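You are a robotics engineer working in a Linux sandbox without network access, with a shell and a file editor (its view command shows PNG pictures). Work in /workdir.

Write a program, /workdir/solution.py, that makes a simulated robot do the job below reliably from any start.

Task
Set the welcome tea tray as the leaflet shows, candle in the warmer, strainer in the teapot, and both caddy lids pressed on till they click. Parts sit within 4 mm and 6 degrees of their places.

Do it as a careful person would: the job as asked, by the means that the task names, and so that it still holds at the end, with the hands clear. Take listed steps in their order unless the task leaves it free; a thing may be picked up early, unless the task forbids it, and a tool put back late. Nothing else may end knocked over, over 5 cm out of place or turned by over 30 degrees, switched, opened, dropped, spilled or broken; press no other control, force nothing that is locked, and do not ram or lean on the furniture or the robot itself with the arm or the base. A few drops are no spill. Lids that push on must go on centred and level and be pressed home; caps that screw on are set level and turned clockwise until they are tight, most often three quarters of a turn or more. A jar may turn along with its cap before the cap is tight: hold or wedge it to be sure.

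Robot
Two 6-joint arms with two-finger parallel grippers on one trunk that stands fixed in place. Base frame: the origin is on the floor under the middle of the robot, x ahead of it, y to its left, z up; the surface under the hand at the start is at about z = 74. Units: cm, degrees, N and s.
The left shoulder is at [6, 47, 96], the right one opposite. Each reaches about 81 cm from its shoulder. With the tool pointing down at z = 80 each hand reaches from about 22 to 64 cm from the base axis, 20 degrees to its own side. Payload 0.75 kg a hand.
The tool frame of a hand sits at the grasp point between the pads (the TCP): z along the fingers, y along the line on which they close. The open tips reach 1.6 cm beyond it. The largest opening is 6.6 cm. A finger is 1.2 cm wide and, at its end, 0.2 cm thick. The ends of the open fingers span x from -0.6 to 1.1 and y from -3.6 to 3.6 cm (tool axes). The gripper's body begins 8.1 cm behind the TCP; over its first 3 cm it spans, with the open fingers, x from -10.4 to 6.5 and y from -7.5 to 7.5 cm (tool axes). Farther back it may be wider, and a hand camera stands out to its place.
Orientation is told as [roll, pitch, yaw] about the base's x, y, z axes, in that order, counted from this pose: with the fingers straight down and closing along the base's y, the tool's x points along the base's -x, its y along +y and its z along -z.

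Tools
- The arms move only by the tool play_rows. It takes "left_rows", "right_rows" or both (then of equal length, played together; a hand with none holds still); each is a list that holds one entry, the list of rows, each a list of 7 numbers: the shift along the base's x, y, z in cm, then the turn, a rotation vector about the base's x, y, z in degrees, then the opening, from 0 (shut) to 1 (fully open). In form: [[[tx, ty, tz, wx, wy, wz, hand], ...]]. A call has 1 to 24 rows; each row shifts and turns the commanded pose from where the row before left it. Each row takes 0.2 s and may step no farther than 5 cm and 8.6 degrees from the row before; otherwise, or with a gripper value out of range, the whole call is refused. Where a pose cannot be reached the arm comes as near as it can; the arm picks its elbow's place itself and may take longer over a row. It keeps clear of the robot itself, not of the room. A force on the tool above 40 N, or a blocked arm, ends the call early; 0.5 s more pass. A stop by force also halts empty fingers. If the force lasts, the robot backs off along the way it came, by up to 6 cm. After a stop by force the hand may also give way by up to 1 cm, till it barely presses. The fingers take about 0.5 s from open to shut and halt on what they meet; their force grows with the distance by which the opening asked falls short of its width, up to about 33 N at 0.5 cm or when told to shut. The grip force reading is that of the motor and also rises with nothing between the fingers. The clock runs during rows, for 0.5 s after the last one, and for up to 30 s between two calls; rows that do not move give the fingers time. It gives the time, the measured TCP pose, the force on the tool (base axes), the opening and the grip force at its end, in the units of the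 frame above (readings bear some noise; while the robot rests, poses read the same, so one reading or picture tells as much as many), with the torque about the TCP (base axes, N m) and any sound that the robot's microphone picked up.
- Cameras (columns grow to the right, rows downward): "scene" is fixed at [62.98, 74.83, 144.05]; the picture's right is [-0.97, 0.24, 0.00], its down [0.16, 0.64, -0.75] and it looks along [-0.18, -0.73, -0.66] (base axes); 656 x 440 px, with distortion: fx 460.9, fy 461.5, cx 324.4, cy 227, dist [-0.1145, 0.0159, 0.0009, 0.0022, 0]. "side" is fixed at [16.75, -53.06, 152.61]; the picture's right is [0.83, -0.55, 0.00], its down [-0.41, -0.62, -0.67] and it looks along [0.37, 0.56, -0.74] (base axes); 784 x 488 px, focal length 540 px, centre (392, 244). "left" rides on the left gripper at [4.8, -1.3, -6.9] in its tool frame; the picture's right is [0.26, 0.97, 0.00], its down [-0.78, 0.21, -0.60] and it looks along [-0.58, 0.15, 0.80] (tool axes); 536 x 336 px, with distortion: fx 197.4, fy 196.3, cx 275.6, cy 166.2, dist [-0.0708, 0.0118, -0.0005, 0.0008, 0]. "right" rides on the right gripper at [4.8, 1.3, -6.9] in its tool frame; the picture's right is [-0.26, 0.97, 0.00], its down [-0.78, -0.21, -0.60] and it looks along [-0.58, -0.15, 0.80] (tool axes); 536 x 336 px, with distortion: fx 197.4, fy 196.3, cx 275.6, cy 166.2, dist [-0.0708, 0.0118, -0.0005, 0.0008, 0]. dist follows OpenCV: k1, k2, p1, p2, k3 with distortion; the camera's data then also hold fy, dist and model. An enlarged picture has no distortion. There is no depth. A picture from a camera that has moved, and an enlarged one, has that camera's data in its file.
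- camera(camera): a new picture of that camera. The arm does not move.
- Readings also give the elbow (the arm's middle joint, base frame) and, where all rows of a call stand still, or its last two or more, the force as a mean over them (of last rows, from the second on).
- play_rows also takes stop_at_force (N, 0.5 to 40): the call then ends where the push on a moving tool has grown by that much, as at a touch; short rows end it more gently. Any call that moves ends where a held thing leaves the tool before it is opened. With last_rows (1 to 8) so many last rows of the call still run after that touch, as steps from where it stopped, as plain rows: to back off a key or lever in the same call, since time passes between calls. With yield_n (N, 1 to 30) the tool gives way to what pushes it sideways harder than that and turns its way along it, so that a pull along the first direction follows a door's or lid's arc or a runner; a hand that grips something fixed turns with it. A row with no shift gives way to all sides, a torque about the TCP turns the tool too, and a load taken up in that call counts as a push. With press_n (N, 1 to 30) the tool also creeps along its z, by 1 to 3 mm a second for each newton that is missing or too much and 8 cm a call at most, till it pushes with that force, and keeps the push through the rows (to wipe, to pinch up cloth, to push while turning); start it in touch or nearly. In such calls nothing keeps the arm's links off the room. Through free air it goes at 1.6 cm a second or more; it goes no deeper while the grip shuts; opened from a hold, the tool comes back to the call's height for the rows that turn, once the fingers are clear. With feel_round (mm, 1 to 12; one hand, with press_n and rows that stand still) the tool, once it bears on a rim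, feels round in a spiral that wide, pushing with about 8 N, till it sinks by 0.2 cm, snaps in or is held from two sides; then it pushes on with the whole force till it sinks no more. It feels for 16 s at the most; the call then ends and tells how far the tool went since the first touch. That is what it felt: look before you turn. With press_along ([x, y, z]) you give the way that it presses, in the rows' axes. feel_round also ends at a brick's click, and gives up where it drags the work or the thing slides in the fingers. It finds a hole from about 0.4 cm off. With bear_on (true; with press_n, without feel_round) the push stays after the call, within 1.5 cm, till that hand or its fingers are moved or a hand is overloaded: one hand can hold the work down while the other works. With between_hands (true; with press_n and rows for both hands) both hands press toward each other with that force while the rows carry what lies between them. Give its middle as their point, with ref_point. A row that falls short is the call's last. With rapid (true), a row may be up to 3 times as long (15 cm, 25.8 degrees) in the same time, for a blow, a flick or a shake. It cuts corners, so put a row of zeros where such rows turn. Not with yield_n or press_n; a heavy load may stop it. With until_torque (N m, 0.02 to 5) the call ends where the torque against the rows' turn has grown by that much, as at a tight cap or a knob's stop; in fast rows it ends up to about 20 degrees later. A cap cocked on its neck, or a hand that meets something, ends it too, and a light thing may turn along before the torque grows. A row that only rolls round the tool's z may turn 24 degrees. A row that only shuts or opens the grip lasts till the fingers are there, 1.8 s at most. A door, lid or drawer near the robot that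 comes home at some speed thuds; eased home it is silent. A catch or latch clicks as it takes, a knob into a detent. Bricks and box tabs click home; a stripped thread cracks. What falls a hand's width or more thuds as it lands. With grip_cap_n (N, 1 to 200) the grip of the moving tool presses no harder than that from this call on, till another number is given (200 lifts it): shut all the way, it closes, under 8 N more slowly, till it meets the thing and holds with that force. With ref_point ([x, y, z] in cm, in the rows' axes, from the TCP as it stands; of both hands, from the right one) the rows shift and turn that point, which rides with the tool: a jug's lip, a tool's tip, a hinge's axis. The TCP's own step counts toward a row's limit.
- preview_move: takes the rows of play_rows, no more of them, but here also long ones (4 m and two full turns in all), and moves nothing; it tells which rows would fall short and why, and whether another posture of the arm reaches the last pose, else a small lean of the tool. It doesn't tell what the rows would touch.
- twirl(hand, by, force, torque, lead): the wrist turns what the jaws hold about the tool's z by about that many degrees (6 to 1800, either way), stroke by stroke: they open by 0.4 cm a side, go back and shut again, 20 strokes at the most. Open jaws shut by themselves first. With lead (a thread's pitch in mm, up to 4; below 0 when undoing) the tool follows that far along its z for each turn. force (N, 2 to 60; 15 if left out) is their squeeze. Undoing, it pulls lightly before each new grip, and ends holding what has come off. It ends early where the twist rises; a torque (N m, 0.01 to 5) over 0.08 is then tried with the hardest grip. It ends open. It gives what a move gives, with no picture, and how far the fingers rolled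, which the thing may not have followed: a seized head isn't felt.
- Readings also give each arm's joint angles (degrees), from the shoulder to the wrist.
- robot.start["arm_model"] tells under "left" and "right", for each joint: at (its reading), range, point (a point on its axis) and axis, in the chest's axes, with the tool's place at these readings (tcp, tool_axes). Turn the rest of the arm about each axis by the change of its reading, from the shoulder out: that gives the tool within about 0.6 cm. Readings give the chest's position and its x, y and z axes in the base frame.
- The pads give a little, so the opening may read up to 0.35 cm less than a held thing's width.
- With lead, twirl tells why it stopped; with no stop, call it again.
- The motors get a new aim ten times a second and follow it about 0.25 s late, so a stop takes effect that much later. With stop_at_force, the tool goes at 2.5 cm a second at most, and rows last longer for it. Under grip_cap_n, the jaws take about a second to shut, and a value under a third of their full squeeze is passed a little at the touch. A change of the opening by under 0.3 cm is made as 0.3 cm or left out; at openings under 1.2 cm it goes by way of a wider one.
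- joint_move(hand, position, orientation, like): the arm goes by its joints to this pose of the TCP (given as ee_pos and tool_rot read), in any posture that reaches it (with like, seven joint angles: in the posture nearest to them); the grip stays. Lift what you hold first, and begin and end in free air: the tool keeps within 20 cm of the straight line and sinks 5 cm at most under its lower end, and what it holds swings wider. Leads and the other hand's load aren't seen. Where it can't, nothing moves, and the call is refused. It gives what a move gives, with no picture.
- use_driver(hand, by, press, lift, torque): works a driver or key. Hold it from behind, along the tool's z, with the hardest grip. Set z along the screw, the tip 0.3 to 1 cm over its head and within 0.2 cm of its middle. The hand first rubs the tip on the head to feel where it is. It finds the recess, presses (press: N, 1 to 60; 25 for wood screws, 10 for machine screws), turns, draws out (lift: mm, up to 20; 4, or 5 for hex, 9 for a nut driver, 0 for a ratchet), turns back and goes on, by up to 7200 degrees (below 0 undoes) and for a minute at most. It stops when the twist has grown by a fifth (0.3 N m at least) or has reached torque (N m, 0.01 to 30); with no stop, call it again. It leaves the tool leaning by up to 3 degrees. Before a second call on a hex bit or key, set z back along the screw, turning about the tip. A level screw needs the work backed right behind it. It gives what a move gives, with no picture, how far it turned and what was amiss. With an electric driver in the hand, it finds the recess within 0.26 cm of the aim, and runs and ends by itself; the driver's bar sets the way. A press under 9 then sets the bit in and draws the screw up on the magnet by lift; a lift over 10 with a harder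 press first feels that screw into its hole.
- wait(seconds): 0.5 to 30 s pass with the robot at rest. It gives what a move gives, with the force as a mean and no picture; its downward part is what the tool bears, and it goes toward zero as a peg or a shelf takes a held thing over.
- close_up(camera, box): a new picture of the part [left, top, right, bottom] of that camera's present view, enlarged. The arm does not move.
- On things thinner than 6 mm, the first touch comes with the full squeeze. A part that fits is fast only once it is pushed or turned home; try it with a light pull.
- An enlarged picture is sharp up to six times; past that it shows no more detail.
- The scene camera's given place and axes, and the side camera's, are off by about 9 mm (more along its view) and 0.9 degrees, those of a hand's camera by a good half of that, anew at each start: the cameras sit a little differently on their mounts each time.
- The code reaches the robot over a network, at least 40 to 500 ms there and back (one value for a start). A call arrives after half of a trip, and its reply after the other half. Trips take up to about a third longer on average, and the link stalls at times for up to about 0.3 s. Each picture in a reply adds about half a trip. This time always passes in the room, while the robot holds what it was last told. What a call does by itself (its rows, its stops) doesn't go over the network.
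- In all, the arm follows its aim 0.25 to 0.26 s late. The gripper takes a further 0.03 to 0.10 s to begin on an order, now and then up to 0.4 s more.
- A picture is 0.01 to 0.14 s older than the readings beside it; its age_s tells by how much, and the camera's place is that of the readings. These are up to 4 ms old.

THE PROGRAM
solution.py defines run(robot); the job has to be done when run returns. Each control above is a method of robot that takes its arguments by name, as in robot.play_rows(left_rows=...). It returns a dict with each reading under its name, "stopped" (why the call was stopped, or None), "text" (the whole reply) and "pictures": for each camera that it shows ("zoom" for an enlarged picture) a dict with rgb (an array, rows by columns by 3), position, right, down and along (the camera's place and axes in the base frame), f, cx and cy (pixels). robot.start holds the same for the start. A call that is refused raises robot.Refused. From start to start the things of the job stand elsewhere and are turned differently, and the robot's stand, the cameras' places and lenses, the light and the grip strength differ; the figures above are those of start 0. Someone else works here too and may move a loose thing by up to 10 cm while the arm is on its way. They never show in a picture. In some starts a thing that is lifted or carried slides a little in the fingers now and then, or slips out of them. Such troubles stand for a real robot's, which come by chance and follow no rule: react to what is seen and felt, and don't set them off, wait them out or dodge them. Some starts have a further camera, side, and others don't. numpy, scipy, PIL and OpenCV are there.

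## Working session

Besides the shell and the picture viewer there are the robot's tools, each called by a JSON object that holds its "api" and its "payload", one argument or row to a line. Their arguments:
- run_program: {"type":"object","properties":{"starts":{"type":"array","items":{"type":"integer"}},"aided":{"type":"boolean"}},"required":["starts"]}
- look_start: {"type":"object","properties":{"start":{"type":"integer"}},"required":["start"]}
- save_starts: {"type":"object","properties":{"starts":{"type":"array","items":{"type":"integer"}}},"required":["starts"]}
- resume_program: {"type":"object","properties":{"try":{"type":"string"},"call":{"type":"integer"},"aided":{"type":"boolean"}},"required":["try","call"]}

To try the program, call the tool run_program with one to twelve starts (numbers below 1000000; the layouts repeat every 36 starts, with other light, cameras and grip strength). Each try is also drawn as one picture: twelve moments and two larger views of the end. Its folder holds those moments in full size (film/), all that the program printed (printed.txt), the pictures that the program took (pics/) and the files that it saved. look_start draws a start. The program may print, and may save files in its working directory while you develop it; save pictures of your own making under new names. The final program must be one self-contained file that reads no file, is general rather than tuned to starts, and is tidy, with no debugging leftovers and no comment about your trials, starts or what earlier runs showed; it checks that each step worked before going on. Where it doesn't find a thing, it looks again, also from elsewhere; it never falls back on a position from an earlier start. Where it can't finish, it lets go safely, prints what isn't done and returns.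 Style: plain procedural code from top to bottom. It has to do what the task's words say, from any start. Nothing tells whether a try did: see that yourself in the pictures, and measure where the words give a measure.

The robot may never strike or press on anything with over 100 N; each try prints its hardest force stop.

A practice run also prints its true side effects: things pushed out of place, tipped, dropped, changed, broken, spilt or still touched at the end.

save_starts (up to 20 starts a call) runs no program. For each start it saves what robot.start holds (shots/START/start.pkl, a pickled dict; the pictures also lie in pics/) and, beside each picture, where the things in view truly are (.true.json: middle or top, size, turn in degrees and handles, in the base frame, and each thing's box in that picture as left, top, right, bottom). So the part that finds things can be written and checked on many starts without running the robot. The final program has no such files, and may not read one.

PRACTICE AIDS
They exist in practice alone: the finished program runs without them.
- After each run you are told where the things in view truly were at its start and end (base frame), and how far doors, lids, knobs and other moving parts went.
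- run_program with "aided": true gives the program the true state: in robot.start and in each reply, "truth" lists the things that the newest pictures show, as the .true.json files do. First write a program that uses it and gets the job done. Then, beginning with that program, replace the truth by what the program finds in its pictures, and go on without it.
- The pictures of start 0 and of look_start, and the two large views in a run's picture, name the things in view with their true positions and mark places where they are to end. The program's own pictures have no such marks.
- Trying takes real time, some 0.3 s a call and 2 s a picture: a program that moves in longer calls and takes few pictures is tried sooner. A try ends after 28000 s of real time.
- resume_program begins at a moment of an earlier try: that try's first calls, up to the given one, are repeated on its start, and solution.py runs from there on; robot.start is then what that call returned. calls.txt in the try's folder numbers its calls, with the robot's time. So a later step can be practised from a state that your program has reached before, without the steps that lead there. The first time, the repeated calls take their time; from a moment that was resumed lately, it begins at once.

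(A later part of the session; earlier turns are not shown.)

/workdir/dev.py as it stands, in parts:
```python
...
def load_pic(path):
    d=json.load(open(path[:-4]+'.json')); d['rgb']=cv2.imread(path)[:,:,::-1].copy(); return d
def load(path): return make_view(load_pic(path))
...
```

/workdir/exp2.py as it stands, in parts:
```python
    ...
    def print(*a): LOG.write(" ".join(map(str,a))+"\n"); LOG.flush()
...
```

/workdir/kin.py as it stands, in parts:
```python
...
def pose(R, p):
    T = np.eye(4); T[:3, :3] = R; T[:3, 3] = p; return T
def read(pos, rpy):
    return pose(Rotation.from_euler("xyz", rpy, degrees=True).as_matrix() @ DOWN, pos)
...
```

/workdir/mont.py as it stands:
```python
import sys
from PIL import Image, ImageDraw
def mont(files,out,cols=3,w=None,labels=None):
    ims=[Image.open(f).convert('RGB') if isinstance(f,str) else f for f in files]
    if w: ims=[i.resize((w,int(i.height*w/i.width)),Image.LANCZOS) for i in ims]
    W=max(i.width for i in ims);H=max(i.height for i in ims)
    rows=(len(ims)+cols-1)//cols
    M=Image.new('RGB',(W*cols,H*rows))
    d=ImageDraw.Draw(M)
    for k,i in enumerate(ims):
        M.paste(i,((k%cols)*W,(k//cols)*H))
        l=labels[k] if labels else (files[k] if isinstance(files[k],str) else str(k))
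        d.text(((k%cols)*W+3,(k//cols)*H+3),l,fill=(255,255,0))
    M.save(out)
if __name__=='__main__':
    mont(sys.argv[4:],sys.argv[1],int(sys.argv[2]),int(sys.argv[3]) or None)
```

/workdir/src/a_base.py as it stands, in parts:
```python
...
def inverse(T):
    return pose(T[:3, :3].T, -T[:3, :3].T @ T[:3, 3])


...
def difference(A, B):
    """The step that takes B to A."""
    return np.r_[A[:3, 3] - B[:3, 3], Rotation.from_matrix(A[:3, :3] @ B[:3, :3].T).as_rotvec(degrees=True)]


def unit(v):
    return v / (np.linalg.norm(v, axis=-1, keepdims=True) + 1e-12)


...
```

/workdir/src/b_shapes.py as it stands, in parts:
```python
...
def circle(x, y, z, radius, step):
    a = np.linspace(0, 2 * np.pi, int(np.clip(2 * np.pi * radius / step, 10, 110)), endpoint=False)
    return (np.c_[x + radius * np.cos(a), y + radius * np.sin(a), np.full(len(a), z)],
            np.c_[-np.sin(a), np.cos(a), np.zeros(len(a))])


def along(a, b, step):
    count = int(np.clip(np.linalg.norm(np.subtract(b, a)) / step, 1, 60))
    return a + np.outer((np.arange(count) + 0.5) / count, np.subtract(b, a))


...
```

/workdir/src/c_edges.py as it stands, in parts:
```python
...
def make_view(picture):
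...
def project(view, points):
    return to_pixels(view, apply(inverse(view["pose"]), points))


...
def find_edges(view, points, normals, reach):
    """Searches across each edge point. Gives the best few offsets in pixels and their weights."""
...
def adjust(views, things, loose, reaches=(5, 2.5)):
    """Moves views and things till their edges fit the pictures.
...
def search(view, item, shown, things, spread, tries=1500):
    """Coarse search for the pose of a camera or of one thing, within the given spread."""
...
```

```bash
cd /workdir && export OMP_NUM_THREADS=1 OPENBLAS_NUM_THREADS=1 && cat > /tmp/f1.py <<'E'
exec(open('/workdir/dev.py').read())
import kin
W=[]
for s in range(36):
    d=pickle.load(open(f'shots/{s}/start.pkl','rb'))
    for h in ('left','right'):
        v=make_view(d['pictures'][h]); M=inverse(kin.read(d[h+'_ee_pos'],d[h+'_tool_rot']))@v['read']; W.append((s,h,M,v['f'],d[h+'_width'],v['rgb'].shape))
for h in ('left','right'):
    A=np.array([np.r_[M[:3,3],Rotation.from_matrix(M[:3,:3]).as_rotvec(degrees=True),f,w] for s,hh,M,f,w,_ in W if hh==h]); print(h,A.mean(0),A.std(0),A.min(0),A.max(0))
print(set(w[5] for w in W))
ims=[]
for s,h in ((2,'right'),(7,'left')):
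    V,T=pickle.load(open(f'/tmp/cal{s}.pkl','rb')); V=[w for w in V if w['hand']==h]
    v=load(V[0]['file']); S=np.array([load_pic(w['file'])['rgb'] for w in V]); v['rgb']=np.median(S,0).astype(np.uint8)
    v['pose']=[M for ss,hh,M,*_ in W if (ss,hh)==(s,h)][0]
    im=cv2.resize(np.clip((v['rgb']/255.)**.6*300,0,255).astype(np.uint8),None,fx=2.8,fy=2.8,interpolation=cv2.INTER_CUBIC)
    for sg in (-1,1):
        for L in ([(-0.1,0,1.6),(-2.7,.45,-5.2)],[(1.0,0,1.6),(1.9,.35,-3.3)],[(1.0,.15,1.6),(1.9,2.35,-3.3)],[(-0.1,0,1.6),(1.0,0,1.6)]):
            P=along(np.array(L[0]),np.array(L[1]),.15); P[:,1]=sg*(P[:,1]+3.3)
            for u in (project(v,P)+.5)*2.8: cv2.circle(im,(int(u[0]),int(u[1])),1,(255,0,255),-1)
    ims.append(Image.fromarray(im))
mont(ims,'/tmp/g.png',1)
E
python3 /tmp/f1.py
```

```text
left [  4.77  -1.26  -6.95 -31.15 -23.97  72.43 197.4    6.6 ] [0.06 0.04 0.08 0.06 0.06 0.06 0.   0.01] [  4.51  -1.34  -7.   -31.25 -24.14  72.29 197.4    6.59] [  4.85  -1.18  -6.51 -31.04 -23.82  72.55 197.4    6.61]
right [  4.78   1.27  -6.91 -25.67 -33.36 100.78 197.4    6.6 ] [0.05 0.03 0.03 0.06 0.07 0.06 0.   0.01] [  4.71   1.21  -6.95 -25.83 -33.51 100.65 197.4    6.59] [  5.     1.34  -6.75 -25.53 -33.24 100.9  197.4    6.61]
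{(336, 536, 3)}
```

View /tmp/g.png

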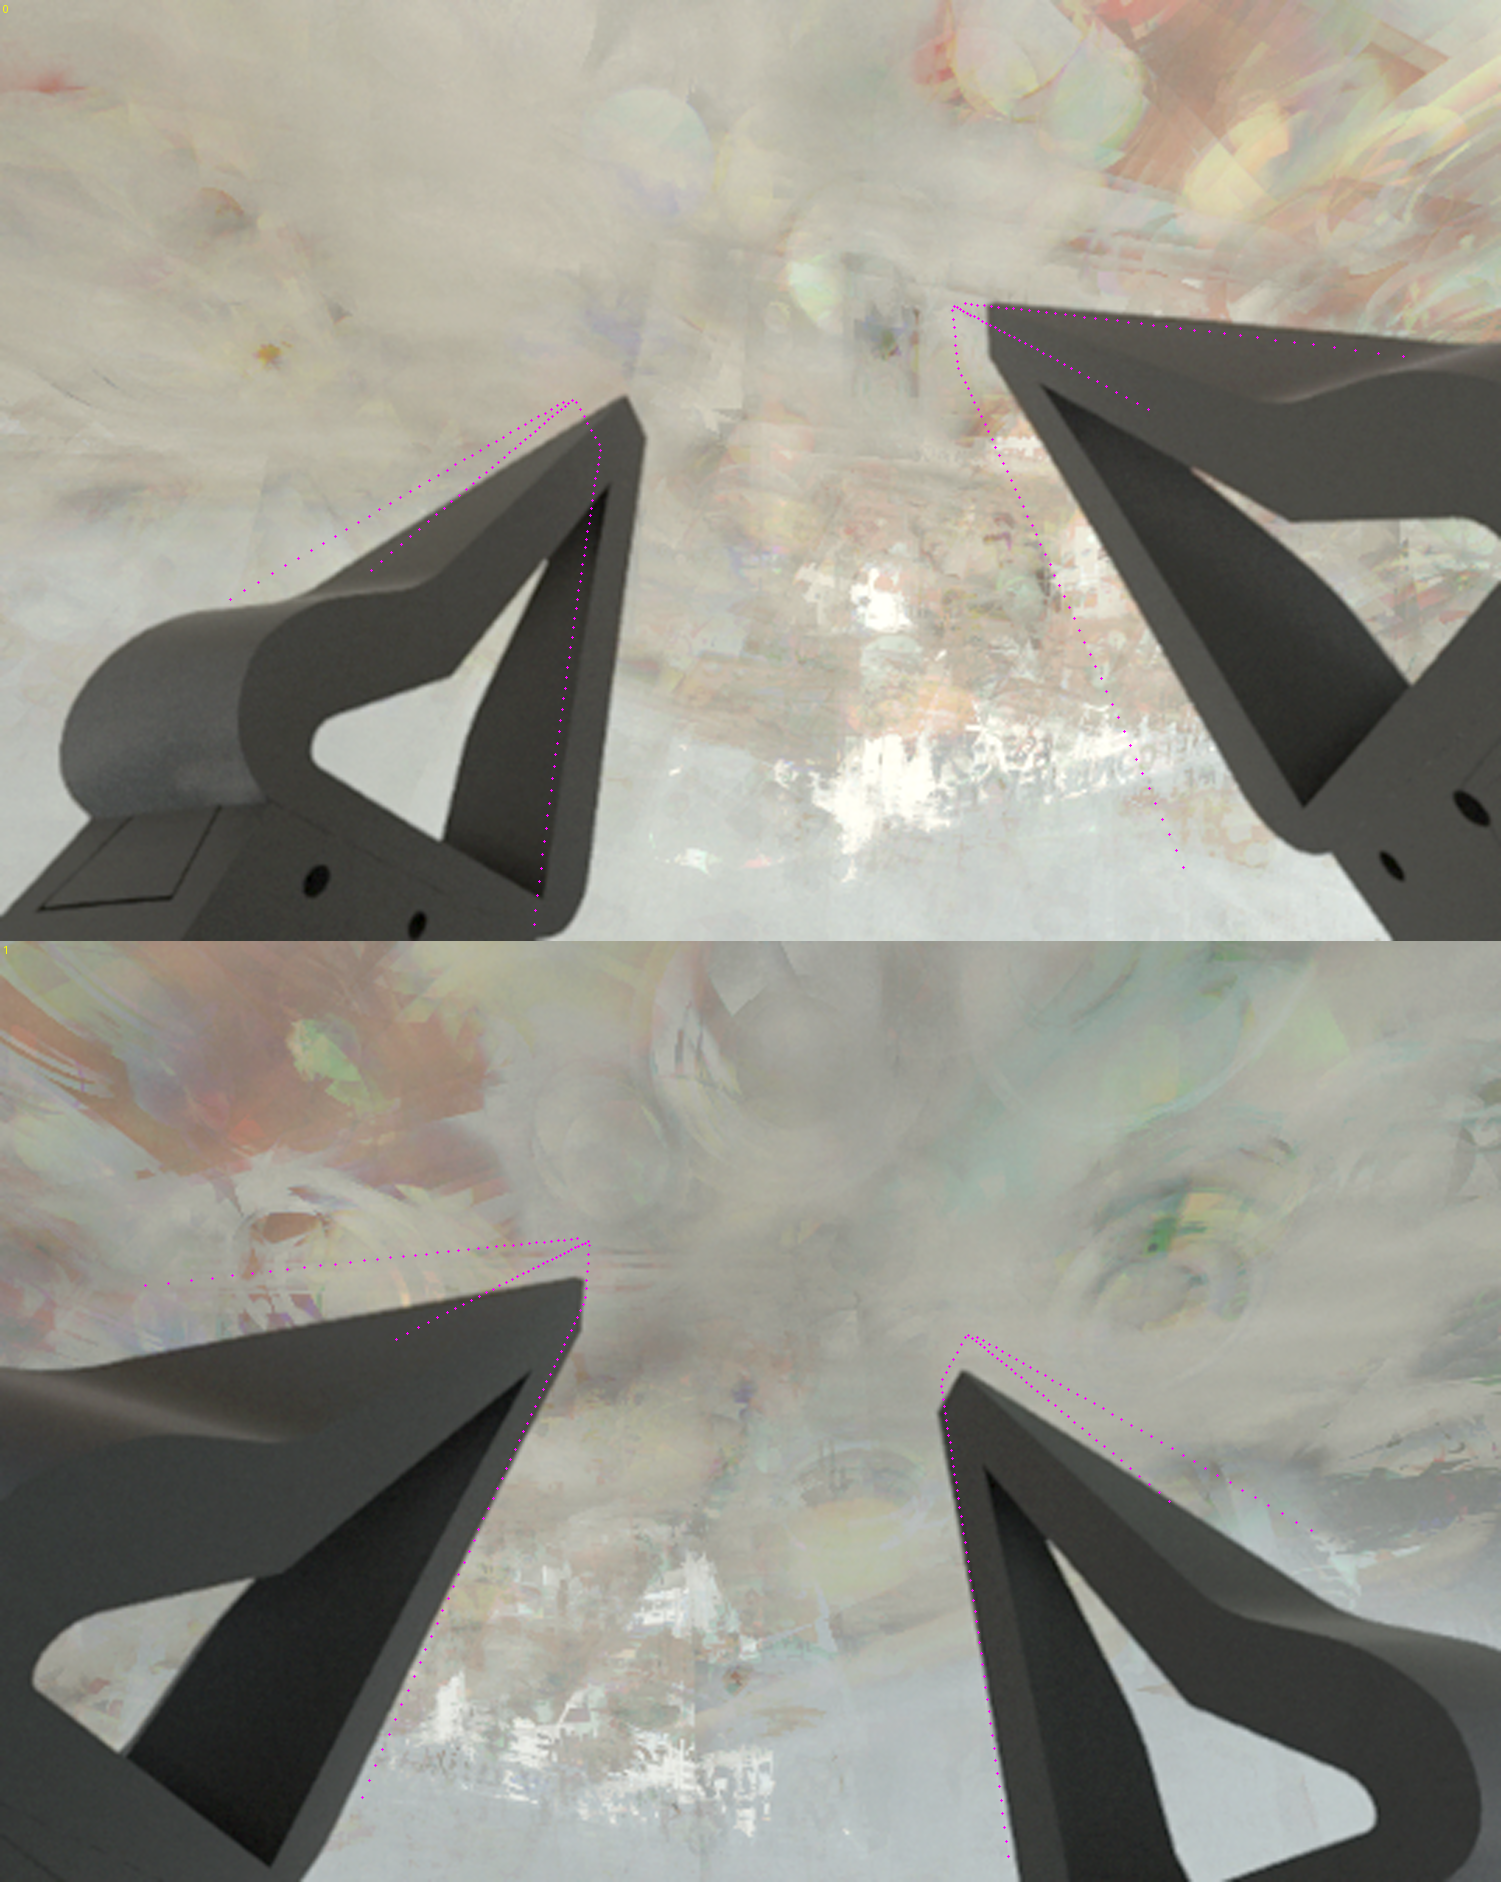

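```bash
cd /workdir && export OMP_NUM_THREADS=1 OPENBLAS_NUM_THREADS=1 && mkdir -p old && cp -r src dev.py old/ && cat > /tmp/f2.py <<'E'
exec(open('/workdir/dev.py').read())
import kin
from scipy.optimize import least_squares
# mount steadiness at rest
for s in (0,2):
    V,T=pickle.load(open(f'/tmp/cal{s}.pkl','rb'))
    for h in('left','right'):
        A=np.array([(lambda M:np.r_[M[:3,3],Rotation.from_matrix(M[:3,:3]).as_rotvec(degrees=True)])(inverse(kin.read(v['move']['pos'],v['move']['rot']))@v['read']) for v in V if v['hand']==h]); print(s,h,np.median(A,0),A.std(0))
NOM={'left':pose(Rotation.from_rotvec([-31.15,-23.97,72.43],degrees=True).as_matrix(),[4.78,-1.27,-6.92]),'right':pose(Rotation.from_rotvec([-25.67,-33.36,100.78],degrees=True).as_matrix(),[4.78,1.27,-6.92])}
print(NOM)
L0=np.array([[(-0.1,0.05,1.6),(-2.4,.5,-4.4)],[(1.0,.2,1.6),(1.65,1.8,-2.0)],[(-0.1,0.05,1.6),(1.0,0.05,1.6)]],float); L=L0.copy()
def pts(L):
    P=[];Tn=[];idx=[]
    for sg in(-1,1):
        for k,(a,b) in enumerate(L):
            t=np.linspace(.08,.92,[22,16,8][k]); p=a+np.outer(t,b-a); p[:,1]=sg*(p[:,1]+3.3); P.append(p); Tn.append(np.tile((b-a)*(1,sg,1),(len(t),1))); idx+=[(k,u,sg) for u in t]
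    return np.vstack(P),unit(np.vstack(Tn)),np.array(idx)
def myoutline(view,thing,things,spacing=4):
    P,Tn,_=pts(L); return P,unit(np.cross(Tn,unit(P-view['pose'][:3,3])))
outline=myoutline
th=dict(kind='f',name='f',pose=np.eye(4)); W=[]
for s in range(36):
    d=pickle.load(open(f'shots/{s}/start.pkl','rb'))
    for h in ('left','right'):
        v=make_view(d['pictures'][h]); v['pose']=NOM[h].copy(); v['robot']=np.zeros(v['rgb'].shape[:2],np.float32); v['h']=h
        v['sc']=search(v,v,[th],[th],[.3,.3,.3,.4,.4,.4]); del v['edges']; W.append(v)
print(np.round(sorted(v['sc'] for v in W),2))
for reach in (4,3,2,2,1.5,1.5):
    n=18; A=np.eye(n)/.15**2; b=-(L-L0).ravel()/.15**2; F=[]
    for i in (2,8,14,17): A[i,i]+=1e4; b[i]-=1e4*(L-L0).ravel()[i]
    for v in W:
        r=adjust([v],[th],[(v,[.3,.3,.3,.35,.35,.35],NOM[v['h']])],(reach,)); F.append(r[0,'f'][0])
        if F[-1]<.55: continue
        P,N=outline(v,th,[th]); idx=pts(L)[2]; w,wt,size,clear=find_edges(v,P,N,reach); J=np.zeros((len(P),n+6))
        for i,(k,u,sg) in enumerate(idx):
            k=int(k); J[i,6*k:6*k+3]=(1-u)*N[i]*(1,sg,1); J[i,6*k+3:6*k+6]=u*N[i]*(1,sg,1)
        J[:,n:]=-np.c_[N,np.radians(np.cross(P-v['pose'][:3,3],N))]; J/=size[:,None]
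        sh=wt**2*np.exp(-.5*(w/(reach/2))**2); sh/=sh.sum(1,keepdims=True)+.12
        Wt=sh.sum(1); H=(J*Wt[:,None]).T@J; h=J.T@((sh*w).sum(1)); pr=np.array([.3,.3,.3,.35,.35,.35])**-2.; H[n:,n:]+=np.diag(pr); h[n:]-=pr*difference(v['pose'],NOM[v['h']])
        K=H[:n,n:]@np.linalg.inv(H[n:,n:]); A+=H[:n,:n]-K@H[n:,:n]; b+=h[:n]-K@h[n:]
    L=L+np.linalg.solve(A,b).reshape(3,2,3); print(reach,np.mean(F).round(2),(np.array(F)<.55).sum(),L.reshape(3,6).round(2).tolist())
for h in NOM:
    D=np.array([difference(v['pose'],NOM[h]) for v,f in zip(W,F) if v['h']==h and f>.55]); print(h,D.mean(0),D.std(0))
for s in (0,2,7): print(s,[difference(v['pose'],NOM[v['h']]) for v in W[2*s:2*s+2]])
E
python3 /tmp/f2.py
```

```text
0 left [  4.8   -1.24  -6.98 -31.24 -24.05  72.42] [0.05 0.02 0.05 0.1  0.09 0.12]
0 right [  4.8    1.31  -6.92 -25.7  -33.45 100.74] [0.05 0.03 0.04 0.09 0.08 0.1 ]
2 left [  4.75  -1.22  -6.97 -31.17 -23.93  72.55] [0.04 0.03 0.03 0.07 0.09 0.12]
2 right [  4.75   1.28  -6.9  -25.75 -33.4  100.89] [0.04 0.03 0.04 0.1  0.08 0.09]
{'left': array([[ 0.26, -0.78, -0.58,  4.78],
       [ 0.97,  0.21,  0.15, -1.27],
       [-0.  , -0.6 ,  0.8 , -6.92],
       [ 0.  ,  0.  ,  0.  ,  1.  ]]), 'right': array([[-0.26, -0.78, -0.58,  4.78],
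       [ 0.97, -0.21, -0.15,  1.27],
       [ 0.  , -0.6 ,  0.8 , -6.92],
       [ 0.  ,  0.  ,  0.  ,  1.  ]])}
[0.44 0.48 0.51 0.6  0.61 0.63 0.63 0.64 0.64 0.64 0.64 0.64 0.64 0.64 0.64 0.64 0.65 0.65 0.65 0.65 0.65 0.65 0.66 0.66 0.66 0.66 0.66 0.66 0.66 0.66 0.67 0.67 0.67 0.67 0.67 0.67 0.67 0.68 0.68 0.68 0.68 0.68 0.68
 0.68 0.68 0.68 0.68 0.69 0.69 0.69 0.69 0.69 0.69 0.69 0.69 0.7  0.7  0.7  0.7  0.7  0.71 0.71 0.71 0.71 0.71 0.71 0.71 0.72 0.72 0.72 0.73 0.74]
4 0.61 7 [[-0.27, 0.04, 1.6, -2.56, 0.58, -4.33], [0.76, 0.4, 1.6, 1.51, 1.9, -1.98], [-0.1, -0.02, 1.6, 1.0, 0.0, 1.59]]
3 0.69 11 [[-0.25, -0.01, 1.6, -2.56, 0.61, -4.33], [0.74, 0.33, 1.6, 1.49, 1.87, -2.01], [-0.08, -0.07, 1.61, 0.97, -0.04, 1.59]]
2 0.83 8 [[-0.19, -0.06, 1.6, -2.38, 0.55, -4.4], [0.75, 0.23, 1.6, 1.51, 1.78, -2.04], [-0.09, -0.07, 1.6, 0.98, -0.05, 1.59]]
2 0.89 7 [[-0.15, -0.08, 1.6, -2.33, 0.53, -4.42], [0.76, 0.19, 1.6, 1.52, 1.72, -2.06], [-0.1, -0.07, 1.6, 1.0, -0.06, 1.6]]
1.5 0.89 7 [[-0.14, -0.08, 1.6, -2.32, 0.52, -4.43], [0.75, 0.19, 1.6, 1.52, 1.72, -2.06], [-0.1, -0.07, 1.6, 1.0, -0.06, 1.6]]
1.5 0.89 7 [[-0.14, -0.08, 1.6, -2.32, 0.52, -4.43], [0.76, 0.18, 1.6, 1.52, 1.72, -2.06], [-0.1, -0.07, 1.6, 1.0, -0.06, 1.6]]
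left [ 0.07 -0.04  0.06  0.06  0.02 -0.03] [0.31 0.26 0.42 0.2  0.19 0.29]
right [-0.02 -0.05  0.02 -0.01  0.    0.09] [0.26 0.31 0.4  0.22 0.18 0.26]
0 [array([-0.03, -0.08, -0.56, -0.03,  0.13, -0.06]), array([-0.01, -0.09,  0.56, -0.26,  0.26,  0.13])]
2 [array([-0.1 , -0.28,  0.19,  0.13, -0.18,  0.07]), array([ 0.07, -0.71, -0.33, -0.47,  0.14,  0.47])]
7 [array([ 0.16,  0.  ,  0.46,  0.24,  0.07, -0.21]), array([-0.13, -0.09,  0.22,  0.02,  0.11,  0.24])]
```

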